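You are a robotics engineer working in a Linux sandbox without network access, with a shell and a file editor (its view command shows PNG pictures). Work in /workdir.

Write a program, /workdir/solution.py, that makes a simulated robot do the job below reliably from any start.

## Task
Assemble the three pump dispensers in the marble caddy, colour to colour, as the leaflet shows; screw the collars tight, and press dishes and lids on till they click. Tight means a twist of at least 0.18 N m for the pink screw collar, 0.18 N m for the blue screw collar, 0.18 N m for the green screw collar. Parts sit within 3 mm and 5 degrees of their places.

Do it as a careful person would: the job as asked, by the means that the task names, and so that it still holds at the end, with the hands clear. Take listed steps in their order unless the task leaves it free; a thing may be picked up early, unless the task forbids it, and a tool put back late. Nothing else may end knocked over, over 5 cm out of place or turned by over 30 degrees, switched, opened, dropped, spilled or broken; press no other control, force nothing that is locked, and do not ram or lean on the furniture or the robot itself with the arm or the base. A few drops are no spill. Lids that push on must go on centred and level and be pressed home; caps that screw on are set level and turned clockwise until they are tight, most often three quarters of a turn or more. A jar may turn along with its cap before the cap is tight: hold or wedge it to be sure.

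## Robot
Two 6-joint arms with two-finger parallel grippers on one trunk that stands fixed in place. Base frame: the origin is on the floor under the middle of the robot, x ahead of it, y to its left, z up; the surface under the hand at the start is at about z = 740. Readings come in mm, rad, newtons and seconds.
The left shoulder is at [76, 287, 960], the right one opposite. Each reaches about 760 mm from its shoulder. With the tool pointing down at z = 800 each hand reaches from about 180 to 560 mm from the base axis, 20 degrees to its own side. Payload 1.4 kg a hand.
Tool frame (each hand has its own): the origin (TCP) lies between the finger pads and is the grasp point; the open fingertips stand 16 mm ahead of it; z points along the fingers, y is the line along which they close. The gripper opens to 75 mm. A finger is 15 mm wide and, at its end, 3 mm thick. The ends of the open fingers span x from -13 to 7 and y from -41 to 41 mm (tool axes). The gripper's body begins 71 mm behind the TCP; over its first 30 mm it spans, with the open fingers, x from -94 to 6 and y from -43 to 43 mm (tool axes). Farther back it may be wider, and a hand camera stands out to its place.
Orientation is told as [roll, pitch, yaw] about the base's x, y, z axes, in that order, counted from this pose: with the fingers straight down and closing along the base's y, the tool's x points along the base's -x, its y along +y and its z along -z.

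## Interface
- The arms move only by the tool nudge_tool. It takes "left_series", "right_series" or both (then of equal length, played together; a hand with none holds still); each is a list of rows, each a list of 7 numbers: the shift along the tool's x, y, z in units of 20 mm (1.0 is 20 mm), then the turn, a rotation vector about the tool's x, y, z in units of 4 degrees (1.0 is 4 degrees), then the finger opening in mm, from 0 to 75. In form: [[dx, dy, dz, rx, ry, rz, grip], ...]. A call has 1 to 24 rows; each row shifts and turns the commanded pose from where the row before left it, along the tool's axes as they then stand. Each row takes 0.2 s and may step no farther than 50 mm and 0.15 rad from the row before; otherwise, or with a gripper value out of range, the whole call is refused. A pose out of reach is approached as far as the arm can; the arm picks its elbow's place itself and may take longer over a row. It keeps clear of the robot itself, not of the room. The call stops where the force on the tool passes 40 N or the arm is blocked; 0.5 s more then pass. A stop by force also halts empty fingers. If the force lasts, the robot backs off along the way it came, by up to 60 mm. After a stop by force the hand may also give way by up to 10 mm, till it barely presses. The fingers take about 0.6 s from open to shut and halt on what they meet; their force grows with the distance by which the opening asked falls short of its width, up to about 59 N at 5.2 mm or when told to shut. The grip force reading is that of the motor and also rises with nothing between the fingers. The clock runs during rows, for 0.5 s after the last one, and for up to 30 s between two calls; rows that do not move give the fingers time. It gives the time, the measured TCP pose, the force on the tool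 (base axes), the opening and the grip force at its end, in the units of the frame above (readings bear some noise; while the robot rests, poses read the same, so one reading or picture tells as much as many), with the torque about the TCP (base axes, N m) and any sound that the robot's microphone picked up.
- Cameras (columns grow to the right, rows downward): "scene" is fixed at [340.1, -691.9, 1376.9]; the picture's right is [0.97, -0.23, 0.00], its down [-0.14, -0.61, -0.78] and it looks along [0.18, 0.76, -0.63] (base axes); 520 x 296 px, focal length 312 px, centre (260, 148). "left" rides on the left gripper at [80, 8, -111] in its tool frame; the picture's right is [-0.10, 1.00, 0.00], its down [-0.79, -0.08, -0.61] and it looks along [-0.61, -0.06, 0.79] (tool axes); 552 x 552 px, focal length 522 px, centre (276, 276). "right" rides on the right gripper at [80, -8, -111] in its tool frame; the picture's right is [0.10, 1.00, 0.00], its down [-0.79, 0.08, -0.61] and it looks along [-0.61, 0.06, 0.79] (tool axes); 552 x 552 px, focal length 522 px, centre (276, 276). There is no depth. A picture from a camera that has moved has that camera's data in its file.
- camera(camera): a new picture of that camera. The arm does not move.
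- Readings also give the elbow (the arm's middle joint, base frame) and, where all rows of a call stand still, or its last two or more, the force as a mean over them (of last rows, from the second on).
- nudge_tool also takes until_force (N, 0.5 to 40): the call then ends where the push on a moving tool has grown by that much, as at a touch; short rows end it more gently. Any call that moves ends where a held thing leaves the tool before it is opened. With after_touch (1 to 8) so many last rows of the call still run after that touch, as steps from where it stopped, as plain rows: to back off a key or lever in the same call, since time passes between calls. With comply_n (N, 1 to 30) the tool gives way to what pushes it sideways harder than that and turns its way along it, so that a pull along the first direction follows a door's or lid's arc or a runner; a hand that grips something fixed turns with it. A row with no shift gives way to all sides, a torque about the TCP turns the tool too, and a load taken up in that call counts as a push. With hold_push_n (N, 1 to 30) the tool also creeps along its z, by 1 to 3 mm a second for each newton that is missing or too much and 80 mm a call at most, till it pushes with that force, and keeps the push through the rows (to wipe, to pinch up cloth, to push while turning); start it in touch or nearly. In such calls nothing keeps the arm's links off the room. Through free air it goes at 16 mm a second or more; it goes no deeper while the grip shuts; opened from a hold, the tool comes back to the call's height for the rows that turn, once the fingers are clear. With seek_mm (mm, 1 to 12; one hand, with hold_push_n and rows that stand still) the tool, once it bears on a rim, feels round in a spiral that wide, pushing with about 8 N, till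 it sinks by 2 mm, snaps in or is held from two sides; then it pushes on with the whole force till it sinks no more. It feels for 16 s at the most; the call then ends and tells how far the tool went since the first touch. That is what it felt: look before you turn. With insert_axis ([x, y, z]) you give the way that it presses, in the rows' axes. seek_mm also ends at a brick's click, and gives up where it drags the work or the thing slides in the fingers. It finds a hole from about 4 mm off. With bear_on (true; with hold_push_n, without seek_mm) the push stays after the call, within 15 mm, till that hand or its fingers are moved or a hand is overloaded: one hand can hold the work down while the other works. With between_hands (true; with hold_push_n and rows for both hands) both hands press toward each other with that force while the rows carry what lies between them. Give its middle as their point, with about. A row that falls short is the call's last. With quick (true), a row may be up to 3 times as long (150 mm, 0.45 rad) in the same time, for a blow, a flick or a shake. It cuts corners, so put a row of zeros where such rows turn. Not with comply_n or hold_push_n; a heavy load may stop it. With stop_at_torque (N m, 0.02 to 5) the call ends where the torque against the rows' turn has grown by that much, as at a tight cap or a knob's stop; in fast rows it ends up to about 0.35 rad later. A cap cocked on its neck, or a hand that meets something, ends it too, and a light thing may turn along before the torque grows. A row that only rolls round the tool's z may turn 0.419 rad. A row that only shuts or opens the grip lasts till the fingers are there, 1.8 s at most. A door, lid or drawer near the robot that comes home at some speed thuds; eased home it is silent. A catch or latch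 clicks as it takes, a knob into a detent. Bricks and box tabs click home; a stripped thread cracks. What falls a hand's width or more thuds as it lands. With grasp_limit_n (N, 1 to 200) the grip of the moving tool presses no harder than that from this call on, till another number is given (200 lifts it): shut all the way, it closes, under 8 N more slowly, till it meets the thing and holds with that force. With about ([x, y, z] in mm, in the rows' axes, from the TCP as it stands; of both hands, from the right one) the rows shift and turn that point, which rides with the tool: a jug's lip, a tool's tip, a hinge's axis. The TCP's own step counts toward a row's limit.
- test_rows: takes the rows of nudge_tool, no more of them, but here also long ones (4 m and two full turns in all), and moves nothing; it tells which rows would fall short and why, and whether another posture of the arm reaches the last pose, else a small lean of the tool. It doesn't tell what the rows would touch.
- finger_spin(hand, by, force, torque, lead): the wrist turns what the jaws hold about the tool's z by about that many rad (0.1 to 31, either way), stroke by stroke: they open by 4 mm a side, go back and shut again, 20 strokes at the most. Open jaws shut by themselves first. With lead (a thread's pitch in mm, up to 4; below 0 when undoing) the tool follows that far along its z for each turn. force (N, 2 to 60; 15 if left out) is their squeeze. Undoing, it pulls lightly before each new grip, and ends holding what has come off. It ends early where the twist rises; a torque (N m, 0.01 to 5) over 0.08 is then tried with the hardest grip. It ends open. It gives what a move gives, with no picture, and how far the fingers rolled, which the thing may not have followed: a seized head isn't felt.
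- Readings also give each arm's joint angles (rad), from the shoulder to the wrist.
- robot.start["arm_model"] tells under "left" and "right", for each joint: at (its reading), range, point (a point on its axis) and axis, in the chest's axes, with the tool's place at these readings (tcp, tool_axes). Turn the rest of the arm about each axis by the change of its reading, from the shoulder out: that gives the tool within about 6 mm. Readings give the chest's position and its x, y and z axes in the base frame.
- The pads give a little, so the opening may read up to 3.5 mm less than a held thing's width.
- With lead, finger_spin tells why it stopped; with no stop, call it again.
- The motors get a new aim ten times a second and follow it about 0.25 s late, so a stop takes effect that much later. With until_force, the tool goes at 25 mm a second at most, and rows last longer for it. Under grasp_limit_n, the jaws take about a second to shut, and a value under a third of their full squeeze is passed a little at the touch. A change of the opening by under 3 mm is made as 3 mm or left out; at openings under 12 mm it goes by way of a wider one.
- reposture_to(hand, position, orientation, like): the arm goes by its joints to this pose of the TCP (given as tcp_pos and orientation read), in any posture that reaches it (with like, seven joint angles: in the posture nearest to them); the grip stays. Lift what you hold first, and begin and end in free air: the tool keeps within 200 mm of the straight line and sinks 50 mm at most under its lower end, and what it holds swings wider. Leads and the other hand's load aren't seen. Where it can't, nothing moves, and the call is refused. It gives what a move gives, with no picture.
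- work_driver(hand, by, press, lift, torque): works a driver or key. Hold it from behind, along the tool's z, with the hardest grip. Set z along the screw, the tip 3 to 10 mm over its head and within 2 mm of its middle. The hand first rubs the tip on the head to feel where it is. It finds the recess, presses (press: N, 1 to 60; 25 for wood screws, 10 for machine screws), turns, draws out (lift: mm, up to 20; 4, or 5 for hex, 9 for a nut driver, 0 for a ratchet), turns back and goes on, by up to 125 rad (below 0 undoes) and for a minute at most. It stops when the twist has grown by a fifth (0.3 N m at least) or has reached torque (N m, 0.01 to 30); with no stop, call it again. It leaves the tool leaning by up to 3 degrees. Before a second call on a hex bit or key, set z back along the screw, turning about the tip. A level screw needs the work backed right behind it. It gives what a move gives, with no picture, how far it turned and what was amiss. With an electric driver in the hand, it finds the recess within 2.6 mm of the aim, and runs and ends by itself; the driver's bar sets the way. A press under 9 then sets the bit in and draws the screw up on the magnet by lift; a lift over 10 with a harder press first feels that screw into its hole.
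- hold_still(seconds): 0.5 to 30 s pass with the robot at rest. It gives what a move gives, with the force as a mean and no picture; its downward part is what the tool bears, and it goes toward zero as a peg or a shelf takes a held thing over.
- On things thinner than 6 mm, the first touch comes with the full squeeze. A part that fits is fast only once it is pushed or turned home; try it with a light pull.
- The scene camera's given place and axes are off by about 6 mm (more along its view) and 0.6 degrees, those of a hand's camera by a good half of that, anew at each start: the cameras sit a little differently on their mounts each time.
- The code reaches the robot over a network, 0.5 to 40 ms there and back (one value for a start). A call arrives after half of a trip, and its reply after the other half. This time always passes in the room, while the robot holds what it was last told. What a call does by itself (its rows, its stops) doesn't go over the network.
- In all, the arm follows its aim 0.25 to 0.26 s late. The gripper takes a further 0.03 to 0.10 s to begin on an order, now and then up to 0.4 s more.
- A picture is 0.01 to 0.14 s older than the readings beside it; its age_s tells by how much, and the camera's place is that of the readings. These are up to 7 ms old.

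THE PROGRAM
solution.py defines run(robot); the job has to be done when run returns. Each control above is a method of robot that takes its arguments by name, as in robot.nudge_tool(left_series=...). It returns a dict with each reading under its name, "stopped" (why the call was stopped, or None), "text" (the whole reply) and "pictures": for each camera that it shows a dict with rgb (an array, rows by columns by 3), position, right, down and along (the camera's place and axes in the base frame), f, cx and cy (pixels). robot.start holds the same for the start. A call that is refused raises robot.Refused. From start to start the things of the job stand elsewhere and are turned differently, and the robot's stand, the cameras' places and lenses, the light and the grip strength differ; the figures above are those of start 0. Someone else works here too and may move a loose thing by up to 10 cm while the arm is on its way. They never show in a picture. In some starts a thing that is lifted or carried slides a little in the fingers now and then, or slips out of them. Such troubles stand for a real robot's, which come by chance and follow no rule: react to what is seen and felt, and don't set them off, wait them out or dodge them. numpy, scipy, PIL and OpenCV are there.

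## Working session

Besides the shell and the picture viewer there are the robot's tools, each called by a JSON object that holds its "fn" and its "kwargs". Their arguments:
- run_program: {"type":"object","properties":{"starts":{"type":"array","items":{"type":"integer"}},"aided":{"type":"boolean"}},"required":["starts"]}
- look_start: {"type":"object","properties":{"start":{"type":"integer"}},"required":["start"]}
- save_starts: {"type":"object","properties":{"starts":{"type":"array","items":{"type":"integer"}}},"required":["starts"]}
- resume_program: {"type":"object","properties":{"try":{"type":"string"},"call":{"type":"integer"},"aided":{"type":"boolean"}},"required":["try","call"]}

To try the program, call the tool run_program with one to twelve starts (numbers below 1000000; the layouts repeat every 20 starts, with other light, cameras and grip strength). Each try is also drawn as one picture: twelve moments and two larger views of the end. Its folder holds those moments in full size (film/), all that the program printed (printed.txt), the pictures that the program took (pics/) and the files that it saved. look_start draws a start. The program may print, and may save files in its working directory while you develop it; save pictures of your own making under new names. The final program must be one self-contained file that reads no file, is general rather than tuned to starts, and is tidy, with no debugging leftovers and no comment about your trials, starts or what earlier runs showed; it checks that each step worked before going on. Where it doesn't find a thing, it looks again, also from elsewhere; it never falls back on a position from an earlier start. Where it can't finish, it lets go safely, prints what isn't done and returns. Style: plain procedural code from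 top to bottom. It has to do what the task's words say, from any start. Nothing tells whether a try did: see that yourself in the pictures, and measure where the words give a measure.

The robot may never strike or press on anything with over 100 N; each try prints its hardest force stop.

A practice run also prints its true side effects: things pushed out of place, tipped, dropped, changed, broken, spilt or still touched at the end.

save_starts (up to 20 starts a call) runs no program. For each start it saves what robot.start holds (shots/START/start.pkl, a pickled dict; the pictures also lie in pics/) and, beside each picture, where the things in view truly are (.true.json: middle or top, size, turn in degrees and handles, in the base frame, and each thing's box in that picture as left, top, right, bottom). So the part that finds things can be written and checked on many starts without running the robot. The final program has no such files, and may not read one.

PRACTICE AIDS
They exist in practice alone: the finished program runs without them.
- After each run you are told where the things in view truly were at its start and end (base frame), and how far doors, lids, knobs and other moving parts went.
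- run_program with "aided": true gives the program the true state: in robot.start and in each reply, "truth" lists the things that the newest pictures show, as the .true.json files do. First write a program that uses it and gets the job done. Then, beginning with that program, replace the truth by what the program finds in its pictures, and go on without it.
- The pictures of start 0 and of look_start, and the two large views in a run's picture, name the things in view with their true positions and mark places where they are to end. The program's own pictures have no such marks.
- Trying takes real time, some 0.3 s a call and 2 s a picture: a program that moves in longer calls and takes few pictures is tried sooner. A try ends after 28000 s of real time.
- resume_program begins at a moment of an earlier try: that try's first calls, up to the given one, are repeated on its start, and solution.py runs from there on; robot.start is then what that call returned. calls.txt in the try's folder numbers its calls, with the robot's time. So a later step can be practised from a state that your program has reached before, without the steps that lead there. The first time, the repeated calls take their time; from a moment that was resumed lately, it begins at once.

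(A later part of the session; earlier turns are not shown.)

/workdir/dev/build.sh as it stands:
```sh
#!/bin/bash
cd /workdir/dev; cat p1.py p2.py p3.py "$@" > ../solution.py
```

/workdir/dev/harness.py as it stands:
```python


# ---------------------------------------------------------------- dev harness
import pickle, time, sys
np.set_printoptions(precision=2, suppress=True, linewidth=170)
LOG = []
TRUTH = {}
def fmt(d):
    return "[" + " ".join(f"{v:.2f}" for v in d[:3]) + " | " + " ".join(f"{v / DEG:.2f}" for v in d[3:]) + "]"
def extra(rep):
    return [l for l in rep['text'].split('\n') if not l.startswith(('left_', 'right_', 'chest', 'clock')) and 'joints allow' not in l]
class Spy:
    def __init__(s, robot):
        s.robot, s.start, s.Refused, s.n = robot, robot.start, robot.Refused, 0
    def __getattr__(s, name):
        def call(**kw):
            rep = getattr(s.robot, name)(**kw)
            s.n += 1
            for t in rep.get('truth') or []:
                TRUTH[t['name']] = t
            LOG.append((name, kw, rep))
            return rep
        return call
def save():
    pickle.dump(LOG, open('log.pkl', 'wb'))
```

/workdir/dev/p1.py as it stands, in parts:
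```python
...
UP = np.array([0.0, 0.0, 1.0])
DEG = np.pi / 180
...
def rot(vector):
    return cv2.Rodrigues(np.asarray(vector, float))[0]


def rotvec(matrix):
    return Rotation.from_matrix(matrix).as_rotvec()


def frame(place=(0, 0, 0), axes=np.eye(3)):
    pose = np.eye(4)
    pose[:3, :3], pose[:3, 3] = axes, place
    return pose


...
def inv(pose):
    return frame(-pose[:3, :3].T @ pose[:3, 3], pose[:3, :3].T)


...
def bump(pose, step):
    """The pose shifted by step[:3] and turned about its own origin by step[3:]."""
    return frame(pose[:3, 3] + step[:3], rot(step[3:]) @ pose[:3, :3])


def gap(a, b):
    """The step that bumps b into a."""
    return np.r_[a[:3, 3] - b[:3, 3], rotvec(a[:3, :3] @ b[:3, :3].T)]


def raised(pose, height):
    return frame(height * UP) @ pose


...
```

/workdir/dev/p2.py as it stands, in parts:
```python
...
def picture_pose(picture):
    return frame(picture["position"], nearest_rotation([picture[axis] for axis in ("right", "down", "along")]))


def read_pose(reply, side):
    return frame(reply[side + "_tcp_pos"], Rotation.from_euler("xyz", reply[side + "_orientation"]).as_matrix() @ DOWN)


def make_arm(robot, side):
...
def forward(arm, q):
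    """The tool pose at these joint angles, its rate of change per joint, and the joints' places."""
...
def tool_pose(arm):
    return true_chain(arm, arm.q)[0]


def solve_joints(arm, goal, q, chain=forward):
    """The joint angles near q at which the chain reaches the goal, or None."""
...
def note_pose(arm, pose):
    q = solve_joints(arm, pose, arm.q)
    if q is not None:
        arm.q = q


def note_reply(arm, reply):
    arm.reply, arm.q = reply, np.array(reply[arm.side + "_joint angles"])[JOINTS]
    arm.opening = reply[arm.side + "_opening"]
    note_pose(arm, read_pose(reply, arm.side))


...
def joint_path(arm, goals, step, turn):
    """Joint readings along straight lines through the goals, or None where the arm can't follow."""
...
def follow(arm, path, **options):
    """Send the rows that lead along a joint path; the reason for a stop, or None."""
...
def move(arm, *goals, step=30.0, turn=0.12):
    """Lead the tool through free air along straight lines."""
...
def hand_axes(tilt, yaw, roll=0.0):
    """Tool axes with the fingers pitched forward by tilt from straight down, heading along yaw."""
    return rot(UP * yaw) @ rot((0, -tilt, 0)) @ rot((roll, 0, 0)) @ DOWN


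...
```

{"fn": "run_program", "kwargs": {"starts": [0], "aided": true}}

```text
start 0: the program ran to its end; ended at 292 s after 175 calls; force stops 0; side effects: none; picture: runs/006_start0/film.png
truly, at the start (base frame, mm): marble dispenser caddy middle [483.0, 40.0, 753.0], turned -90.0 degrees; pink square bottle middle [493.0, 342.0, 789.0], turned -108.0 degrees; pink pump core middle [365.0, 306.0, 795.0], turned -108.0 degrees; blue square bottle middle [469.0, 271.0, 789.0], turned -108.0 degrees; green square bottle middle [517.0, 414.0, 789.0], turned -108.0 degrees; pink screw collar middle [367.0, -167.0, 758.0], turned -93.0 degrees; steel pump dish middle [445.0, -171.0, 757.0], turned -93.0 degrees; pink dust lid middle [514.0, -325.0, 767.0], turned -93.0 degrees; blue screw collar middle [363.0, -242.0, 758.0], turned -93.0 degrees; steel pump dish middle [440.0, -246.0, 757.0], turned -93.0 degrees; blue dust lid middle [522.0, -175.0, 767.0], turned -93.0 degrees; green screw collar middle [358.0, -317.0, 758.0], turned -93.0 degrees; steel pump dish middle [436.0, -321.0, 757.0], turned -93.0 degrees; green dust lid middle [518.0, -250.0, 767.0], turned -93.0 degrees; right pump dispenser parts board middle [440.0, -246.0, 744.0], turned -93.0 degrees; left pump dispenser parts board middle [445.0, 358.0, 762.0], turned -108.0 degrees
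truly, at the end (base frame, mm): marble dispenser caddy middle [483.0, 40.0, 753.0], turned -90.0 degrees; green square bottle middle [517.0, 414.0, 789.0], turned -108.0 degrees; pink screw collar middle [367.0, -167.0, 758.0], turned -93.0 degrees; steel pump dish middle [445.0, -171.0, 757.0], turned -93.0 degrees; pink dust lid middle [514.0, -325.0, 767.0], turned -93.0 degrees; blue screw collar middle [363.0, -242.0, 758.0], turned -93.0 degrees; steel pump dish middle [440.0, -246.0, 757.0], turned -93.0 degrees; blue dust lid middle [522.0, -175.0, 767.0], turned -93.0 degrees; green screw collar middle [358.0, -317.0, 758.0], turned -93.0 degrees; steel pump dish middle [436.0, -321.0, 757.0], turned -93.0 degrees; green dust lid middle [518.0, -250.0, 767.0], turned -93.0 degrees; right pump dispenser parts board middle [440.0, -246.0, 744.0], turned -93.0 degrees; left pump dispenser parts board middle [445.0, 358.0, 762.0], turned -108.0 degrees; pump dispenser leaflet middle [814.0, -59.0, 873.0], turned -90.0 degrees
ollar (np.float64(0.8), 52, array([ 366.67, -164.28,  748.44]), 0)
blue collar (np.float64(0.88), 56, array([ 363.44, -239.25,  747.73]), 0)
green collar (np.float64(0.94), 54, array([ 359.58, -314.83,  748.05]), 0)
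pink dish (np.float64(0.85), 31, array([ 437.82, -318.51,  748.49]), 0)
blue dish (np.float64(0.83), 30, array([ 444.81, -168.25,  748.62]), 0)
green dish (np.float64(0.78), 29, array([ 441.11, -243.5 ,  748.94]), 0)
pink lid (np.float64(0.95), 33, array([ 514.96, -322.71,  750.57]), 0)
blue lid None
green lid (np.float64(1.0), 34, array([ 518.65, -247.5 ,  750.21]), 0)
blue lid None
blue lid (np.float64(1.0), 34, array([ 521.01, -171.55,  750.57]), 0)
t 19.31955313682556
0 (np.float64(0.85), 273, array([481.77,  34.5 , 740.26])) 1
1 (np.float64(0.97), 275, array([486.6 ,  39.51, 740.15])) 2
2 (np.float64(1.0), 284, array([482.88,  41.23, 740.05])) 3
3 (np.float64(0.99), 279, array([483.12,  40.96, 739.95])) 4
4 (np.float64(0.93), 369, array([483.17,  39.82, 740.61])) 5
5 (np.float64(0.95), 352, array([483.32,  40.97, 740.96])) 6
6 (np.float64(0.93), 331, array([483.43,  41.54, 740.3 ])) 7
7 (np.float64(0.91), 346, array([482.95,  39.94, 740.78])) 8
[0.52 0.72 0.21 0.38 0.66 0.34 0.71 0.46] [-1.74 -2.48 -0.84 | -0.11 0.01 0.06] [-0.06 -0.48  0.5   0.02  0.79  1.17]
t 9.140433549880981
pink bottle (np.float64(0.93), 104, array([491.23, 346.08, 748.79]), 72)
blue bottle (np.float64(0.91), 96, array([469.67, 274.65, 745.77]), 72)
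green bottle (np.float64(0.98), 50, array([513.39, 416.79, 750.26]), 71)
pink core (np.float64(0.78), 42, array([362.85, 308.32, 751.14]), 0)
blue core None
green core (np.float64(0.76), 47, array([386.07, 379.91, 750.99]), 0)
blue core None
blue core None
blue core None
blue core (np.float64(0.7), 29, array([411.26, 451.9 , 749.71]), 0)
t 22.393799304962158
0 0 1 step err [0.66 0.83 0.34 | 0.02 0.06 0.03] true-read [0.19 0.22 0.06 | 0.01 0.01 0.03] [-0.12 0.39 0.25 | -0.03 0.04 0.02]
0.01 8 1 step err [0.71 0.43 0.72 | 0.10 0.14 0.07] true-read [0.20 0.26 0.11 | 0.02 0.02 0.04] [-0.54 -0.32 0.14 | -0.00 0.05 -0.05]
0.008 10 2 step err [0.58 0.42 0.82 | 0.13 0.18 0.08] true-read [0.32 0.32 0.19 | 0.05 0.03 0.06] [-0.50 -0.36 -0.03 | -0.05 0.01 -0.10]
0.016 10 1 step err [0.54 0.66 0.62 | 0.16 0.18 0.07] true-read [0.20 0.32 0.24 | 0.04 0.03 0.05] [-0.41 -0.32 -0.07 | -0.07 -0.03 -0.12]
0.016 20 1 step err [0.75 0.41 0.94 | 0.10 0.13 0.10] true-read [0.12 0.19 0.13 | 0.02 0.01 0.03] [-0.22 -0.15 -0.15 | -0.10 -0.03 -0.15]
```

```bash
cd /workdir; head -12 runs/006_start0/printed.txt; cat > /tmp/t2.py <<'E'
exec(open('/workdir/dev/p1.py').read()); exec(open('/workdir/dev/p2.py').read()); exec(open('/workdir/dev/harness.py').read())
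L=pickle.load(open('/workdir/runs/006_start0/log.pkl','rb'))
st=pickle.load(open('/workdir/shots/0/start.pkl','rb')); arm=make_arm(Record(start=st),'left')
C=read_pose(st,'left')
for i,(n,kw,r) in enumerate(L):
    if n=='nudge_tool' and 'left_series' in kw:
        for row in kw['left_series']: C=C@frame(np.array(row[:3])*20,rot(np.array(row[3:6])*4*DEG))
        note_reply(arm,r); q0=arm.q; qc=solve_joints(arm,C,arm.q)
        s=''
        if i+1<len(L) and L[i+1][0]=='camera':
            note_pose(arm,picture_pose(L[i+1][2]['pictures']['left'])@inv(arm.given_mount)); s=fmt(gap(forward(arm,arm.q)[0],read_pose(r,'left')))
        print(i,len(kw['left_series']),round(r['clock'],1),fmt(gap(read_pose(r,'left'),C)),(q0-qc)/DEG if qc is not None else None,r['left_wrist_force'],s[:18])
E
./py /tmp/t2.py
```

```text
True /workdir/runs/006_start0
0 (np.float64(0.83), 248, array([485.23,  46.63, 735.87])) 1
1 (np.float64(0.95), 293, array([482.97,  38.78, 742.53])) 2
2 (np.float64(0.99), 285, array([487.15,  42.18, 741.02])) 3
3 (np.float64(0.98), 290, array([485.99,  43.72, 740.21])) 4
4 (np.float64(0.93), 369, array([483.25,  43.77, 740.95])) 5
5 (np.float64(0.94), 399, array([481.68,  42.81, 740.45])) 6
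7 (np.float64(0.94), 361, array([481.84,  42.84, 740.44])) 7
8 (np.float64(0.82), 278, array([482.4 ,  41.33, 740.48])) 8
[2.34 0.61 0.64 0.85 0.4  0.6  0.52 1.06] [0.98 -1.90 -2.16 | 0.10 -0.09 -0.04] [ 0.1  -1.39  0.78 -0.33 -0.51  1.06]
t 10.41332221031189
pink collar (np.float64(0.8), 52, array([ 366.67, -164.28,  748.44]), 0)
0 9 2.4 [0.40 1.70 2.10 | 0.28 -0.14 0.34] [-0.22  0.   -0.48  0.3   0.28  0.07] [0.5, -1.4, -0.3] 
26 11 40.0 [-1.15 0.67 1.68 | -0.08 -0.01 -0.18] [-0.01 -0.42  0.24  0.11 -0.11 -0.17] [1.0, 1.0, -0.2] [0.66 0.13 -0.10 |
28 7 42.1 [1.02 -0.97 2.64 | 0.02 -0.19 0.04] [ 0.1  -0.13 -0.43  0.4   0.17  0.06] [0.2, -0.4, 1.1] [0.92 -0.09 -0.18 
30 6 44.0 [-1.01 -0.60 1.12 | -0.01 -0.14 0.14] [ 0.13 -0.45  0.55 -0.41  0.09  0.31] [-1.6, -0.1, 0.6] [1.10 -0.84 -0.21 
32 5 45.7 [-0.26 0.77 0.88 | -0.31 -0.22 0.34] [-0.14 -0.67  1.03 -0.75 -0.16  0.23] [-4.5, 1.7, -1.2] [1.13 -0.20 -0.45 
34 9 48.2 [-0.52 1.26 -2.16 | 0.20 0.29 -0.09] [-0.12  0.24  0.05  0.05 -0.12 -0.18] [-0.5, 1.8, 0.2] [0.35 -0.34 -0.44 
36 7 50.3 [0.82 0.84 2.42 | -0.27 -0.02 -0.14] [-0.21 -0.41  0.17 -0.1  -0.24 -0.35] [-1.4, 0.7, -0.7] [0.13 -0.02 0.00 |
38 6 52.1 [-1.34 0.94 -2.68 | 0.31 0.28 0.10] [ 0.03  0.13  0.38 -0.11  0.14  0.1 ] [-0.3, -0.2, -0.5] [0.21 -0.09 0.21 |
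40 5 53.8 [0.51 0.34 -3.89 | 0.18 0.69 -0.11] [-0.21  0.81 -0.61  0.42 -0.41 -0.13] [1.9, -0.7, -1.1] [0.15 -0.44 -0.11 
42 5 55.5 [0.46 2.07 -5.30 | 0.26 0.68 0.07] [-0.34  0.61  0.08 -0.03 -0.32 -0.13] [0.3, -0.6, -0.5] 
43 11 58.2 [-0.67 0.46 -3.86 | 0.01 0.25 0.20] [-0.09  0.17  0.7  -0.63  0.02  0.1 ] [-2.4, -0.4, -1.2] [0.22 0.02 -0.20 |
45 7 65.1 [-1.75 -1.02 -0.48 | -0.10 -0.25 -0.37] [ 0.12 -0.6   0.79 -0.46 -0.15 -0.23] [-0.5, 0.4, 0.2] [0.07 0.13 -0.16 |
47 12 68.6 [1.64 0.55 -0.28 | 0.28 -0.29 0.68] [ 0.01  0.1  -0.04 -0.39  0.4   0.64] [0.9, 0.9, -0.1] [0.98 0.06 -0.30 |
49 5 70.8 [-0.62 -1.71 0.92 | -0.08 -0.07 -0.28] [ 0.24 -0.23  0.08  0.07 -0.09 -0.02] [-0.6, -0.6, -0.6] [0.38 0.01 -0.09 |
51 5 72.8 [2.17 -1.30 -1.74 | -0.09 -0.25 -0.32] [ 0.23  0.31  0.13 -0.7  -0.08 -0.07] [-0.4, 1.0, -0.5] [-0.03 0.12 -0.33 
53 4 74.8 [-1.99 -2.55 -2.42 | 0.09 0.00 0.20] [ 0.58 -0.55  1.01 -0.51  0.22  0.75] [-1.0, -0.3, -1.4] 
54 13 77.9 [-2.72 3.02 1.92 | -0.21 0.41 0.15] [-0.29 -0.82  0.71  0.34 -0.42  0.08] [-0.3, 1.7, 0.5] 
55 3 79.0 [-1.71 2.22 1.20 | -0.24 0.36 0.03] [-0.28 -0.53  0.47  0.23 -0.47 -0.02] [-1.2, -0.1, 0.3] [0.30 -0.08 -0.30 
57 3 80.3 [-1.79 2.55 0.91 | -0.24 0.36 0.03] [-0.31 -0.55  0.57  0.15 -0.48 -0.05] [-0.6, 0.7, 0.3] [0.31 0.01 -0.29 |
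59 3 81.5 [-1.75 1.09 1.07 | -0.28 0.26 0.15] [-0.12 -0.47  0.44  0.1  -0.31  0.21] [-0.6, 0.7, 0.2] [0.71 0.14 -0.30 |
61 3 82.8 [-0.93 1.39 1.14 | -0.28 0.25 0.03] [-0.24 -0.38  0.29  0.15 -0.43  0.01] [-0.2, 0.7, -0.4] [0.80 0.08 -0.28 |
63 3 84.0 [0.33 -0.74 2.35 | -0.30 0.20 0.03] [-0.08 -0.12 -0.42  0.55 -0.34  0.13] [0.5, -0.6, -0.8] [0.59 0.11 -0.50 |
65 3 85.2 [0.73 -0.20 2.21 | -0.30 0.20 0.03] [-0.18 -0.11 -0.41  0.52 -0.38  0.05] [-0.4, 0.0, 0.5] [0.58 0.11 -0.43 |
67 3 86.5 [0.09 -0.64 1.71 | -0.30 0.20 0.03] [-0.08 -0.11 -0.29  0.4  -0.33  0.14] [0.0, -1.3, 0.5] [0.57 -0.07 -0.26 
69 3 87.7 [-0.50 0.19 1.53 | -0.34 0.09 0.03] [-0.12 -0.33  0.17  0.06 -0.33  0.1 ] [-0.1, 0.0, 0.4] [0.56 -0.08 -0.26 
71 3 89.0 [-1.33 0.30 1.32 | -0.32 0.15 0.03] [-0.07 -0.42  0.34  0.03 -0.32  0.14] [-0.1, 0.7, 0.3] [0.61 -0.12 -0.14 
73 3 90.2 [-0.58 0.67 1.15 | -0.32 0.15 0.03] [-0.17 -0.33  0.23  0.04 -0.37  0.05] [0.4, -0.5, -0.4] [0.71 -0.12 -0.14 
75 3 91.5 [0.13 0.74 1.38 | -0.32 0.14 0.03] [-0.23 -0.25  0.05  0.14 -0.4  -0.  ] [0.0, -0.3, 0.2] [0.69 -0.16 -0.23 
77 3 92.7 [-0.21 0.57 1.00 | -0.32 0.14 0.03] [-0.19 -0.24  0.14  0.04 -0.38  0.04] [-0.3, 0.4, 0.3] [0.61 -0.14 -0.13 
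79 11 95.5 [-0.78 0.78 -0.53 | 0.13 -0.05 -0.08] [ 0.02 -0.13  0.33 -0.18  0.09 -0.12] [0.0, 0.3, 0.0] [0.62 -0.34 -0.09 
81 11 98.4 [-0.16 0.17 0.35 | 0.04 -0.01 0.09] [ 0.02 -0.07  0.01  0.08  0.09  0.08] [0.8, -1.0, 0.0] [0.70 -0.11 -0.07 
83 11 101.2 [-0.24 0.64 0.24 | 0.04 -0.01 0.09] [-0.03 -0.12  0.12  0.02  0.06  0.03] [-0.5, 0.7, -0.1] [0.56 -0.29 -0.17 
85 11 104.1 [-1.00 -0.14 -0.73 | 0.08 0.23 0.06] [ 0.08  0.08 -0.03  0.2   0.02  0.15] [0.1, -0.1, -0.5] [0.58 0.17 -0.31 |
87 11 106.9 [-0.45 0.60 0.07 | 0.22 0.17 -0.08] [-0.01  0.02 -0.15  0.38  0.03 -0.12] [-1.3, 1.0, 0.4] [0.53 -0.08 -0.05 
89 11 109.8 [0.02 0.20 -0.65 | 0.04 -0.00 0.03] [-0.01  0.07  0.06 -0.1   0.04  0.01] [0.7, -0.3, -1.0] [0.59 -0.19 -0.01 
91 11 112.6 [-0.85 0.39 -0.90 | -0.05 0.04 -0.02] [-0.01 -0.08  0.35 -0.27 -0.07  0.  ] [0.2, 0.0, 1.1] [0.65 -0.14 -0.13 
93 11 115.4 [-0.39 0.63 0.34 | 0.04 -0.00 0.09] [-0.02 -0.15  0.14  0.03  0.07  0.05] [-0.9, 1.0, -0.6] [0.49 0.04 -0.23 |
95 11 118.3 [0.67 0.97 0.14 | 0.16 -0.24 -0.02] [-0.06 -0.08  0.14 -0.19  0.19 -0.21] [0.5, -0.8, -0.4] [0.58 0.09 -0.40 |
97 11 121.1 [-0.53 0.61 -0.55 | 0.13 -0.04 -0.08] [ 0.02 -0.07  0.24 -0.15  0.08 -0.12] [-0.4, -0.1, 0.4] [0.57 -0.16 -0.28 
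99 11 124.0 [-0.91 0.84 -0.46 | 0.13 -0.04 0.03] [ 0.03 -0.16  0.36 -0.16  0.15 -0.01] [0.7, 0.7, -0.2] [0.28 -0.32 -0.60 
101 11 126.8 [-1.14 1.29 -0.60 | 0.31 0.13 0.09] [ 0.03 -0.08  0.18  0.19  0.22  0.01] [-1.2, 0.1, -0.1] [0.69 -0.07 -0.15 
103 23 132.1 [0.07 0.77 -0.57 | -0.02 -0.16 -0.14] [-0.08 -0.11  0.38 -0.44 -0.05 -0.23] [1.1, 0.4, 0.7] [0.44 0.10 -0.18 |
105 23 137.3 [-0.17 0.81 -0.52 | 0.11 -0.10 0.03] [-0.02 -0.07  0.25 -0.21  0.13 -0.06] [0.4, -0.6, -0.6] [0.60 -0.32 0.15 |
107 23 142.5 [0.28 0.80 0.13 | 0.11 -0.34 0.09] [ 0.01 -0.18  0.35 -0.39  0.3  -0.06] [-0.2, -0.6, 0.1] [0.38 -0.00 -0.30 
109 23 147.8 [-0.10 0.71 -0.50 | -0.16 -0.10 0.06] [-0.1  -0.15  0.43 -0.46 -0.08  0.01] [0.5, 0.3, 0.1] [0.65 -0.24 -0.22 
111 23 153.1 [0.22 1.01 -0.87 | 0.02 -0.06 -0.02] [-0.12 -0.01  0.25 -0.29 -0.03 -0.15] [0.3, -0.9, 1.0] [0.62 -0.18 -0.05 
113 23 158.3 [-0.61 1.40 -1.83 | -0.00 0.14 0.03] [-0.15  0.01  0.41 -0.31 -0.13 -0.06] [-0.7, -0.5, -0.5] [0.49 -0.22 -0.18 
115 23 163.5 [0.31 0.44 -0.48 | -0.11 -0.25 -0.05] [-0.06 -0.11  0.41 -0.57 -0.02 -0.12] [-0.1, -0.2, 0.1] [0.61 -0.08 0.04 |
117 23 168.8 [-0.10 0.34 0.39 | -0.12 0.00 -0.11] [-0.08 -0.14  0.14 -0.07 -0.18 -0.12] [-0.9, 0.1, -0.6] [0.54 -0.03 -0.15 
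119 23 174.0 [-0.03 0.91 -0.23 | -0.07 -0.02 0.03] [-0.12 -0.11  0.25 -0.2  -0.09 -0.05] [-0.2, 0.2, -0.2] [0.75 0.04 -0.10 |
121 23 179.3 [0.49 1.11 -0.63 | -0.07 -0.27 -0.02] [-0.13 -0.14  0.48 -0.62  0.   -0.18] [0.9, -1.1, -0.9] [0.59 -0.10 0.11 |
123 23 184.5 [-0.27 0.47 -1.32 | -0.16 -0.11 -0.11] [-0.08 -0.07  0.52 -0.64 -0.16 -0.13] [0.2, 0.5, -0.5] [0.75 0.06 -0.22 |
125 23 189.8 [1.27 0.35 -0.22 | -0.09 -0.32 -0.02] [-0.1  -0.01  0.2  -0.52  0.03 -0.16] [0.9, -0.8, -0.7] [0.15 -0.04 -0.12 
127 13 193.0 [0.77 0.94 0.73 | -0.18 -0.29 -0.20] [-0.19 -0.27  0.37 -0.46 -0.19 -0.34] [0.6, 0.5, -0.1] [0.53 0.02 -0.22 |
129 13 196.3 [0.38 0.20 0.57 | -0.16 -0.24 0.03] [-0.05 -0.19  0.26 -0.35 -0.01 -0.02] [-0.8, 0.7, 0.2] [0.70 0.11 -0.28 |
131 13 199.5 [0.23 0.61 -0.16 | -0.20 -0.22 0.00] [-0.11 -0.19  0.46 -0.56 -0.09 -0.07] [-0.7, 0.4, 0.4] [0.82 0.13 -0.26 |
133 13 202.7 [0.45 0.63 -0.00 | 0.07 -0.20 -0.08] [-0.05 -0.08  0.18 -0.25  0.08 -0.2 ] [-0.5, 0.1, -0.3] [0.61 -0.03 -0.12 
135 13 206.0 [1.91 0.35 0.94 | -0.16 -0.36 -0.05] [-0.17 -0.07  0.02 -0.35 -0.05 -0.23] [1.2, 0.1, -0.6] [0.34 -0.20 -0.18 
137 13 209.2 [1.66 -0.54 -0.15 | -0.07 -0.52 -0.02] [ 0.03  0.05  0.15 -0.68  0.21 -0.12] [1.2, -1.0, -0.6] [0.54 -0.11 -0.05 
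139 13 212.5 [1.10 0.76 -0.40 | 0.07 -0.20 -0.08] [-0.12  0.05  0.09 -0.29  0.05 -0.26] [-0.4, 0.3, -0.7] [0.51 -0.04 -0.02 
141 13 215.7 [0.43 0.90 -0.82 | 0.13 -0.05 -0.08] [-0.09  0.07  0.09 -0.15  0.03 -0.22] [-0.3, 0.9, -0.2] [0.54 0.04 -0.04 |
143 13 219.0 [1.24 0.34 0.49 | -0.09 -0.45 0.01] [-0.06 -0.15  0.27 -0.56  0.13 -0.14] [0.3, -0.1, 0.4] [0.49 -0.41 -0.16 
145 13 222.2 [1.49 0.40 0.47 | 0.11 -0.35 -0.14] [-0.06  0.   -0.03 -0.22  0.15 -0.32] [0.5, -0.9, 0.0] [0.93 -0.12 -0.29 
147 13 225.4 [1.98 -0.27 0.29 | 0.00 -0.36 -0.02] [-0.05  0.13 -0.15 -0.29  0.14 -0.16] [0.7, 0.1, 0.3] [0.27 -0.15 -0.26 
149 13 228.7 [1.74 -0.27 -0.12 | 0.02 -0.31 0.03] [-0.02  0.17 -0.13 -0.28  0.17 -0.09] [0.9, 0.0, -0.4] [0.27 -0.20 -0.43 
151 23 233.9 [1.19 1.01 -0.19 | -0.07 -0.27 -0.14] [-0.19 -0.07  0.26 -0.48 -0.09 -0.34] [1.0, 0.3, 1.1] [0.65 -0.14 -0.32 
153 23 239.1 [0.79 1.16 -1.05 | 0.07 -0.33 -0.05] [-0.11 -0.03  0.43 -0.65  0.13 -0.26] [0.0, 0.1, -0.1] [0.58 -0.25 -0.26 
155 23 244.4 [0.72 0.59 0.23 | -0.02 -0.04 -0.05] [-0.13 -0.01 -0.03 -0.03 -0.09 -0.16] [-0.1, -0.3, 0.2] [0.45 -0.13 -0.24 
157 23 249.6 [0.43 0.21 -0.58 | 0.02 -0.31 -0.25] [-0.01 -0.05  0.33 -0.55  0.03 -0.32] [-0.9, -0.1, 0.5] [0.48 -0.16 -0.35 
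159 23 254.9 [0.20 0.89 -1.23 | 0.11 -0.10 -0.08] [-0.07  0.05  0.25 -0.34  0.05 -0.2 ] [0.5, 0.4, 0.1] [0.38 -0.11 -0.11 
161 23 260.1 [0.22 0.98 -0.80 | -0.02 -0.17 -0.08] [-0.11 -0.08  0.4  -0.48 -0.03 -0.21] [-0.1, 0.0, -0.7] [0.69 -0.11 -0.28 
163 23 265.4 [-0.25 0.67 -1.66 | 0.23 -0.09 -0.19] [ 0.02  0.09  0.28 -0.34  0.11 -0.27] [1.3, -1.0, 0.5] [0.41 -0.04 -0.42 
165 23 270.6 [0.09 0.71 -1.96 | 0.13 -0.05 -0.20] [-0.06  0.16  0.26 -0.41 -0.01 -0.29] [-0.2, 0.4, -0.6] [0.72 -0.25 0.12 |
167 23 275.8 [1.76 0.45 0.08 | 0.02 -0.31 -0.19] [-0.14  0.07 -0.02 -0.32 -0.   -0.39] [-0.8, 1.0, -0.4] [0.69 -0.35 -0.23 
169 23 281.1 [0.72 0.92 -1.62 | 0.11 -0.10 -0.08] [-0.12  0.17  0.17 -0.38  0.03 -0.24] [-0.1, 0.0, 0.6] [0.39 -0.16 -0.03 
171 23 286.3 [1.33 0.14 -1.33 | 0.07 -0.20 -0.14] [-0.07  0.25  0.01 -0.42  0.04 -0.27] [0.1, -0.1, 0.4] [0.33 0.02 0.08 | 
173 23 291.6 [0.82 0.09 -1.53 | 0.02 -0.31 -0.08] [-0.01  0.13  0.29 -0.68  0.12 -0.17] [-0.9, -0.1, 0.0] [0.76 -0.17 -0.08 
```

```bash
cd /workdir
cat > dev/x2.py <<'E'
def run(robot):
    robot = Spy(robot)
    arm = make_arm(robot, 'right')
    rng = np.random.default_rng(0)
    base = frame((487, 40, 860), hand_axes(35 * DEG, 35 * DEG))
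    move(arm, base)
    D0 = np.array([0.9, 1.3, 1.5, 1.5, 1.2, 1.2]) * DEG
    for mode in ('gain1', 'side', 'side2'):
        E = []
        for i in range(8):
            goal = bump(base, np.r_[rng.normal(size=3) * 1.5, rng.normal(size=3) * 0.003])
            q = solve_joints(arm, goal, arm.q); e = []
            if mode == 'gain1':
                for k in range(6):
                    follow(arm, [arm.q, q, q]); e.append(gap(tool_pose(arm), goal))
            else:
                up = solve_joints(arm, raised(goal, 8), q) - q
                d = np.sign(up) * np.maximum(np.abs(up), D0)
                if i == 0: print(up / DEG, fmt(gap(forward(arm, q + d)[0], goal)))
                follow(arm, [arm.q, q + 1.5 * d, q + 1.5 * d, q + 0.4 * d, q + 0.4 * d]); e.append(gap(tool_pose(arm), goal))
                for g in ((0.75, 1, 1) if mode == 'side' else (0.6, 0.8, 1)):
                    t = arm.q + g * (q - arm.q)
                    follow(arm, [arm.q, t, t]); e.append(gap(tool_pose(arm), goal))
                goal = raised(goal, -10); follow(arm, joint_path(arm, [goal, goal], 2, 0.1)); e.append(gap(tool_pose(arm), goal))
                note_reply(arm, robot.hold_still(seconds=2)); e.append(gap(tool_pose(arm), goal))
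            E.append(e)
        print(mode)
        for m, s in zip(np.mean(E, 0), np.std(E, 0)): print('  ', fmt(m), fmt(s))
    save()
E
dev/build.sh harness.py x2.py
```

```text
(no output)
```

{"fn": "run_program", "kwargs": {"starts": [1], "aided": true}}

```text
start 1: the program ran to its end; ended at 183 s after 145 calls; force stops 0; side effects: none; picture: runs/007_start1/film.png
truly, at the start (base frame, mm): marble dispenser caddy middle [483.0, 40.0, 753.0], turned -90.0 degrees; pink square bottle middle [500.0, 363.0, 789.0], turned -98.0 degrees; pink pump core middle [380.0, 304.0, 795.0], turned -98.0 degrees; blue square bottle middle [489.0, 289.0, 789.0], turned -98.0 degrees; blue pump core middle [401.0, 453.0, 795.0], turned -98.0 degrees; green square bottle middle [510.0, 437.0, 789.0], turned -98.0 degrees; green pump core middle [391.0, 378.0, 795.0], turned -98.0 degrees; pink screw collar middle [365.0, -177.0, 758.0], turned -90.0 degrees; steel pump dish middle [443.0, -177.0, 757.0], turned -90.0 degrees; pink dust lid middle [521.0, -327.0, 767.0], turned -90.0 degrees; blue screw collar middle [365.0, -252.0, 758.0], turned -90.0 degrees; steel pump dish middle [443.0, -252.0, 757.0], turned -90.0 degrees; blue dust lid middle [521.0, -177.0, 767.0], turned -90.0 degrees; green screw collar middle [365.0, -327.0, 758.0], turned -90.0 degrees; steel pump dish middle [443.0, -327.0, 757.0], turned -90.0 degrees; green dust lid middle [521.0, -252.0, 767.0], turned -90.0 degrees
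truly, at the end (base frame, mm): marble dispenser caddy middle [483.0, 40.0, 753.0], turned -90.0 degrees; pink square bottle middle [500.0, 363.0, 789.0], turned -98.0 degrees; pink pump core middle [380.0, 304.0, 795.0], turned -98.0 degrees; blue square bottle middle [489.0, 289.0, 789.0], turned -98.0 degrees; blue pump core middle [401.0, 453.0, 795.0], turned -98.0 degrees; green square bottle middle [510.0, 437.0, 789.0], turned -98.0 degrees; green pump core middle [391.0, 378.0, 795.0], turned -98.0 degrees; pink screw collar middle [365.0, -177.0, 758.0], turned -90.0 degrees; steel pump dish middle [443.0, -177.0, 757.0], turned -90.0 degrees; pink dust lid middle [521.0, -327.0, 767.0], turned -90.0 degrees; blue screw collar middle [365.0, -252.0, 758.0], turned -90.0 degrees; steel pump dish middle [443.0, -252.0, 757.0], turned -90.0 degrees; blue dust lid middle [521.0, -177.0, 767.0], turned -90.0 degrees; green screw collar middle [365.0, -327.0, 758.0], turned -90.0 degrees; steel pump dish middle [443.0, -327.0, 757.0], turned -90.0 degrees; green dust lid middle [521.0, -252.0, 767.0], turned -90.0 degrees
gain1
   [-0.17 -0.38 -0.12 | -0.03 0.02 -0.10] [0.75 1.02 3.07 | 0.24 0.31 0.13]
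   [0.48 0.13 -0.09 | 0.07 -0.14 -0.04] [0.90 0.74 1.24 | 0.12 0.24 0.11]
   [-0.07 0.40 -0.01 | -0.00 0.05 0.19] [0.30 0.81 1.06 | 0.12 0.25 0.09]
   [0.06 0.10 -0.38 | 0.00 0.02 0.05] [0.77 0.48 1.09 | 0.14 0.21 0.16]
   [-0.22 -0.17 -0.91 | -0.09 0.01 -0.06] [0.85 0.66 2.20 | 0.19 0.25 0.17]
   [-0.21 0.17 0.47 | 0.02 0.10 0.04] [0.66 0.78 1.85 | 0.13 0.14 0.12]
[-0.   -0.49 -1.01  1.51  0.   -0.  ] [10.74 -8.12 18.59 | -0.54 -2.01 -0.62]
side
   [2.28 1.20 10.55 | 0.71 -0.79 -0.21] [4.13 4.89 2.86 | 0.61 0.68 0.97]
   [0.41 -0.43 0.70 | 0.10 -0.07 -0.13] [1.58 0.85 1.22 | 0.14 0.25 0.26]
   [-0.40 -0.05 -1.12 | -0.02 0.13 0.04] [0.70 0.53 0.98 | 0.13 0.14 0.18]
   [-0.19 0.02 -1.13 | -0.15 0.01 0.08] [0.56 0.80 0.99 | 0.15 0.14 0.22]
   [0.23 0.28 2.40 | -0.07 -0.02 -0.00] [0.99 0.74 1.68 | 0.09 0.19 0.15]
   [0.17 0.30 2.30 | -0.09 -0.01 -0.01] [0.99 0.69 1.67 | 0.10 0.20 0.13]
[ 0.   -0.52 -0.97  1.49  0.   -0.  ] [0.24 5.63 18.47 | -0.51 -2.02 1.18]
side2
   [2.94 -0.07 8.80 | 0.42 -0.74 -0.07] [2.68 4.01 1.27 | 0.47 0.28 0.89]
   [0.37 -0.43 1.30 | -0.02 -0.19 -0.05] [1.07 0.78 1.18 | 0.26 0.21 0.35]
   [-0.05 -0.07 0.09 | -0.01 -0.01 -0.02] [0.48 0.39 1.14 | 0.13 0.19 0.21]
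   [-0.25 0.38 -0.61 | 0.02 0.04 0.06] [0.98 0.85 1.00 | 0.14 0.17 0.23]
   [0.07 0.17 1.60 | -0.08 0.04 -0.02] [1.05 0.74 1.78 | 0.15 0.14 0.18]
   [0.14 0.05 1.56 | -0.08 0.04 -0.04] [0.99 0.79 1.77 | 0.15 0.14 0.16]
```

```bash
cd /workdir; cat > /tmp/t2.py <<'E'
exec(open('/workdir/dev/p1.py').read()); exec(open('/workdir/dev/p2.py').read()); exec(open('/workdir/dev/harness.py').read())
L=pickle.load(open('/workdir/runs/007_start1/log.pkl','rb'))
st=pickle.load(open('/workdir/shots/1/start.pkl','rb')); arm=make_arm(Record(start=st),'right')
C=read_pose(st,'right'); Q=[];QC=[]
for i,(n,kw,r) in enumerate(L):
    for row in kw.get('right_series',[]): C=C@frame(np.array(row[:3])*20,rot(np.array(row[3:6])*4*DEG))
    note_reply(arm,r); Q.append(arm.q); QC.append(solve_joints(arm,C,arm.q))
Q=np.array(Q)/DEG;QC=np.array(QC)/DEG; m=Q[1:49].mean(0)
for i in range(0,26): print(i,QC[i]-m,Q[i]-m,L[i][2]['right_joint angles'],L[i][2]['right_wrist_force'])
print(L[5][2]['text'])
im=np.full((1200,1500,3),255,np.uint8)
for j in range(6):
    for A,c in ((QC,(255,0,0)),(Q,(0,0,255))):
        cv2.polylines(im,[np.c_[np.arange(97)*15+10,100+200*j-(A[:97,j]-m[j])*60].astype(np.int32)],False,c,1,cv2.LINE_AA)
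cv2.imwrite('/tmp/a.png',im[...,::-1])
E
./py /tmp/t2.py
```

```text
0 [-0.04 -0.08  0.02  0.09  0.02  0.07] [-0.19 -0.49 -0.08  0.95  0.2   0.38] [0.677, 0.75, 0.0, 1.332, 0.454, 1.614, 0.063] [1.7, 1.6, 0.1]
1 [ 0.09  0.23  0.12 -0.75 -0.18 -0.33] [-0.14 -0.33 -0.07  0.14 -0.03 -0.03] [0.677, 0.754, 0.0, 1.328, 0.443, 1.609, 0.056] [-0.1, -0.5, 0.3]
2 [ 0.17  0.37  0.23 -0.78 -0.14 -0.32] [-0.01 -0.2   0.13 -0.42 -0.01 -0.03] [0.681, 0.757, 0.0, 1.332, 0.433, 1.609, 0.056] [0.4, 0.1, -0.3]
3 [ 0.12  0.36  0.15 -0.26 -0.13 -0.32] [-0.02 -0.1   0.37 -0.54 -0.13 -0.17] [0.681, 0.759, 0.0, 1.335, 0.433, 1.607, 0.052] [-2.1, -1.6, 0.2]
4 [ 0.08  0.26 -0.18  0.38  0.01 -0.18] [ 0.   -0.05  0.28  0.02 -0.08 -0.13] [0.681, 0.759, 0.0, 1.335, 0.442, 1.609, 0.052] [-1.7, -1.1, -0.6]
5 [ 0.02  0.11 -0.42  0.47  0.1  -0.07] [-0.09 -0.04 -0.41  0.59 -0.12 -0.12] [0.679, 0.759, 0.0, 1.323, 0.452, 1.609, 0.052] [-1.7, -0.8, -0.3]
6 [ 0.05 -0.05  0.04 -0.02  0.22  0.02] [-0.08 -0.   -0.48  0.62 -0.18 -0.2 ] [0.681, 0.761, 0.0, 1.323, 0.45, 1.609, 0.052] [-0.4, 0.4, -0.3]
7 [ 0.15  0.57 -0.43 -0.2   0.65  0.2 ] [ 0.09  0.37 -0.65  0.57  0.55  0.04] [0.682, 0.766, 0.0, 1.321, 0.449, 1.62, 0.054] [-1.3, -0.2, 0.1]
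8 [ 0.09  0.81 -0.74 -0.34  0.34  0.14] [ 0.02  0.52 -0.75 -0.28  0.5  -0.05] [0.681, 0.768, 0.0, 1.319, 0.435, 1.62, 0.054] [-0.9, -0.5, 0.0]
9 [ 0.09  0.9  -0.93  0.36  0.09  0.17] [-0.09  0.63 -0.83  0.34 -0.08 -0.06] [0.679, 0.771, 0.0, 1.314, 0.447, 1.609, 0.054] [-1.4, -0.5, 0.4]
10 [ 0.2   0.89 -1.05  0.45  0.42  0.22] [-0.08  0.66 -0.89  0.37 -0.08 -0.06] [0.679, 0.771, 0.0, 1.314, 0.447, 1.609, 0.054] [-1.1, 0.4, 0.9]
11 [ 0.31  0.84 -1.12  0.51  0.75  0.26] [ 0.15  0.68 -1.    0.39  0.75  0.22] [0.682, 0.771, 0.0, 1.314, 0.447, 1.621, 0.059] [-0.2, 0.0, 0.3]
12 [ 0.19  0.77 -1.08  0.54  0.24  0.02] [ 0.17  0.71 -1.24  0.97  0.12  0.11] [0.682, 0.771, 0.0, 1.309, 0.457, 1.611, 0.058] [-2.6, -2.4, 0.6]
13 [ 0.27 -0.54  1.56 -1.16  0.46  0.18] [ 0.09  0.09  1.42 -0.96  0.11  0.1 ] [0.682, 0.761, 0.0, 1.356, 0.422, 1.611, 0.058] [1.5, -0.3, -0.5]
14 [ 0.44 -1.24  1.54 -0.94  0.7   0.34] [ 0.12 -0.72  1.29 -0.69  0.45  0.09] [0.682, 0.747, 0.0, 1.356, 0.426, 1.618, 0.058] [2.4, 2.4, -0.9]
15 [ 0.57 -1.13  1.65 -0.99  0.59  0.51] [ 0.5  -0.74  1.4  -0.88  0.62  0.17] [0.689, 0.747, 0.0, 1.354, 0.426, 1.621, 0.059] [0.6, -0.9, 0.2]
16 [ 0.32 -1.    1.65 -0.85  0.31  0.61] [ 0.33 -0.76  1.43 -0.78  0.48  0.55] [0.686, 0.747, 0.0, 1.356, 0.426, 1.62, 0.065] [0.4, 1.0, -0.1]
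17 [ 0.24 -0.85  1.62 -0.8   0.17  0.33] [ 0.31 -0.73  1.43 -0.82  0.36  0.29] [0.686, 0.747, 0.0, 1.356, 0.426, 1.618, 0.061] [-0.6, 0.3, -0.2]
18 [ 0.19 -0.73  1.59 -0.72  0.16  0.3 ] [ 0.28 -0.81  1.72 -0.98  0.37  0.32] [0.686, 0.747, 0.0, 1.36, 0.424, 1.618, 0.061] [0.6, 0.6, -0.4]
19 [-0.07  0.18 -0.27  0.11 -0.29  0.11] [ 0.06 -0.39  0.21 -0.2   0.05  0.32] [0.681, 0.754, 0.0, 1.335, 0.436, 1.609, 0.059] [-0.5, -1.3, -1.1]
20 [-0.11  0.66 -0.64  0.16 -0.42 -0.07] [ 0.09 -0.12  0.18 -0.32 -0.    0.25] [0.682, 0.759, 0.0, 1.332, 0.436, 1.609, 0.059] [-0.4, -1.4, 1.2]
21 [-0.18  0.89 -0.96  0.32 -0.49 -0.19] [-0.01  0.42 -0.63  0.1  -0.36 -0.15] [0.681, 0.768, 0.0, 1.321, 0.442, 1.606, 0.054] [-2.1, -1.2, 0.2]
22 [-0.15  0.57 -0.48  0.07 -0.21  0.09] [ 0.04  0.35 -0.54  0.32 -0.18  0.04] [0.681, 0.768, 0.0, 1.319, 0.447, 1.607, 0.056] [-0.2, -1.1, -0.4]
23 [-0.18  0.31 -0.08 -0.4  -0.1   0.18] [ 0.04  0.39 -0.62  0.37 -0.12  0.14] [0.681, 0.768, 0.0, 1.319, 0.445, 1.607, 0.058] [-0.9, -0.4, 0.0]
24 [-0.21  0.02  0.4  -0.93 -0.06  0.17] [-0.    0.28  0.2  -0.64 -0.18  0.09] [0.681, 0.766, 0.0, 1.332, 0.431, 1.607, 0.058] [1.1, 0.3, 0.5]
25 [-0.28  0.03 -0.19 -0.13  0.24  0.  ] [-0.24  0.34 -0.01 -0.07  0.19  0.1 ] [0.675, 0.766, 0.0, 1.332, 0.44, 1.613, 0.056] [-2.6, -2.1, -1.1]
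clock: 7.3
left_tcp_pos: [261.7, 460.0, 988.7]
left_orientation: [0.014, -0.004, 0.002]
left_wrist_force: [-0.4, -0.8, 0.2]
left_ft_torque: [0.0, -0.01, -0.01]
left_opening: 75.0
left_grip_force: 0.1
left_joint angles: [-0.572, 0.07, 0.0, 1.717, 1.342, 1.58, -0.571]
left_elbow: [92.0, 321.0, 1223.0]
right_tcp_pos: [487.3, 39.9, 861.4]
right_orientation: [0.0, -0.609, 0.614]
right_wrist_force: [-1.7, -0.8, -0.3]
right_ft_torque: [0.0, 0.01, 0.04]
right_opening: 75.0
right_grip_force: 0.1
right_joint angles: [0.679, 0.759, 0.0, 1.323, 0.452, 1.609, 0.052]
right_elbow: [216.9, -172.8, 1151.0]
right joints allow a turn about the tool's z of: [1.92, -2.094]
chest position: [-0.0, 0.0, 960.0]
chest axes: [[1.0, 0.0, 0.0], [0.0, 1.0, 0.0], [0.0, 0.0, 1.0]]
```

View /tmp/a.png

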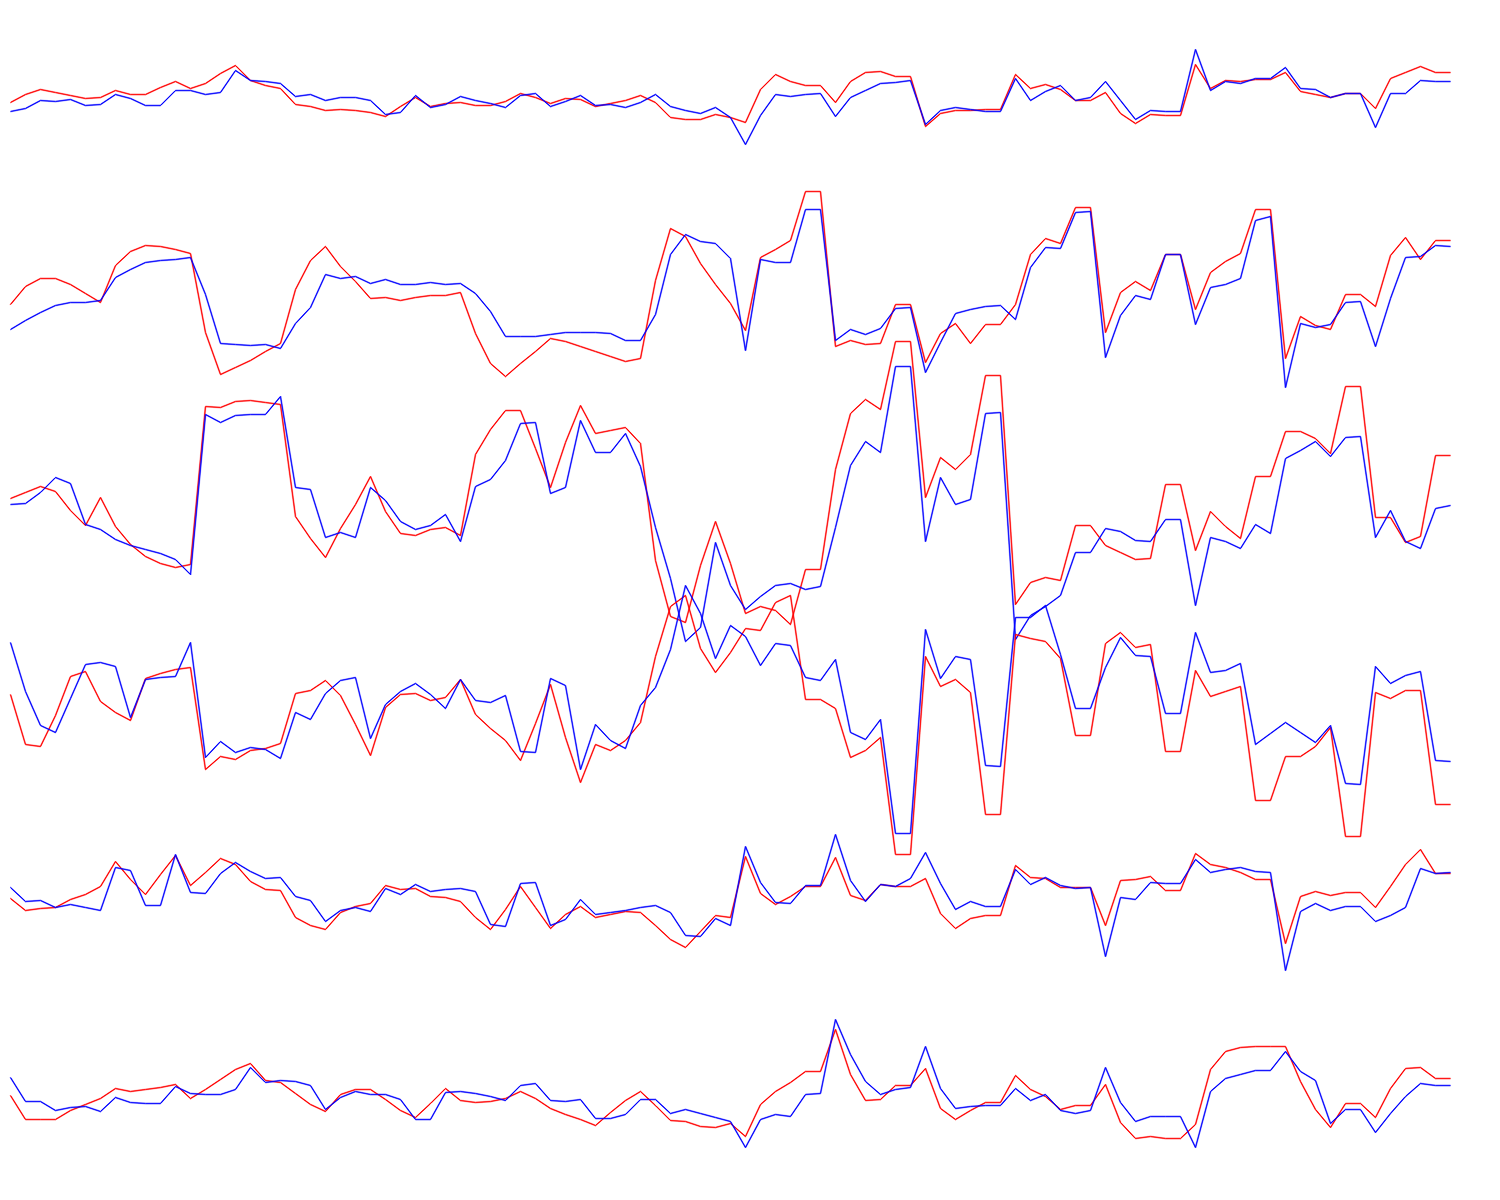

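```bash
cd /workdir; cat > dev/x3.py <<'E'
def run(robot):
    robot = Spy(robot)
    arm = make_arm(robot, 'right')
    rng = np.random.default_rng(0)
    base = frame((487, 40, 860), hand_axes(35 * DEG, 35 * DEG))
    move(arm, base); move(arm, base)
    st = Record(C=base)
    def send(poses, **kw):
        rows = []
        for p in poses:
            s = inv(st.C) @ p; st.C = p
            rows.append([*(s[:3, 3] / 20).tolist(), *(rotvec(s[:3, :3]) / (4 * DEG)).tolist(), 75.0])
        note_reply(arm, robot.nudge_tool(right_series=rows, **kw))
    lat = np.array([-np.sin(35 * DEG), np.cos(35 * DEG), 0])
    for name, off, n in (('up20 fast', 20 * UP, 2), ('up20 mid', 20 * UP, 5), ('up20 slow', 20 * UP, 15), ('up10 mid', 10 * UP, 3),
                         ('slant fast', 20 * UP + 10 * lat, 2), ('slant mid', 20 * UP + 10 * lat, 5), ('slant slow', 20 * UP + 10 * lat, 15),
                         ('L', None, 5)):
        E = []
        for i in range(10):
            goal = bump(base, np.r_[rng.normal(size=3) * 1.0, 0, 0, 0])
            if off is None:
                pre = [frame(25 * UP + 16 * lat) @ goal] * 2 + [frame(25 * UP + 8 * lat) @ goal, raised(goal, 20), raised(goal, 20)]
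                send(pre + [raised(goal, 20 * (1 - (k + 1) / n)) for k in range(n)] + [goal])
            else:
                send([frame(off) @ goal] * 3 + [frame(off * (1 - (k + 1) / n)) @ goal for k in range(n)] + [goal])
            g = gap(tool_pose(arm), goal); g[:3] = g[:3] @ rot(UP * 35 * DEG); g[3:] = g[3:] @ rot(UP * 35 * DEG)
            E.append(g)
        print(name, fmt(np.mean(E[1:], 0)), fmt(np.std(E[1:], 0)))
    save()
E
dev/build.sh harness.py x3.py
```

```text
(no output)
```

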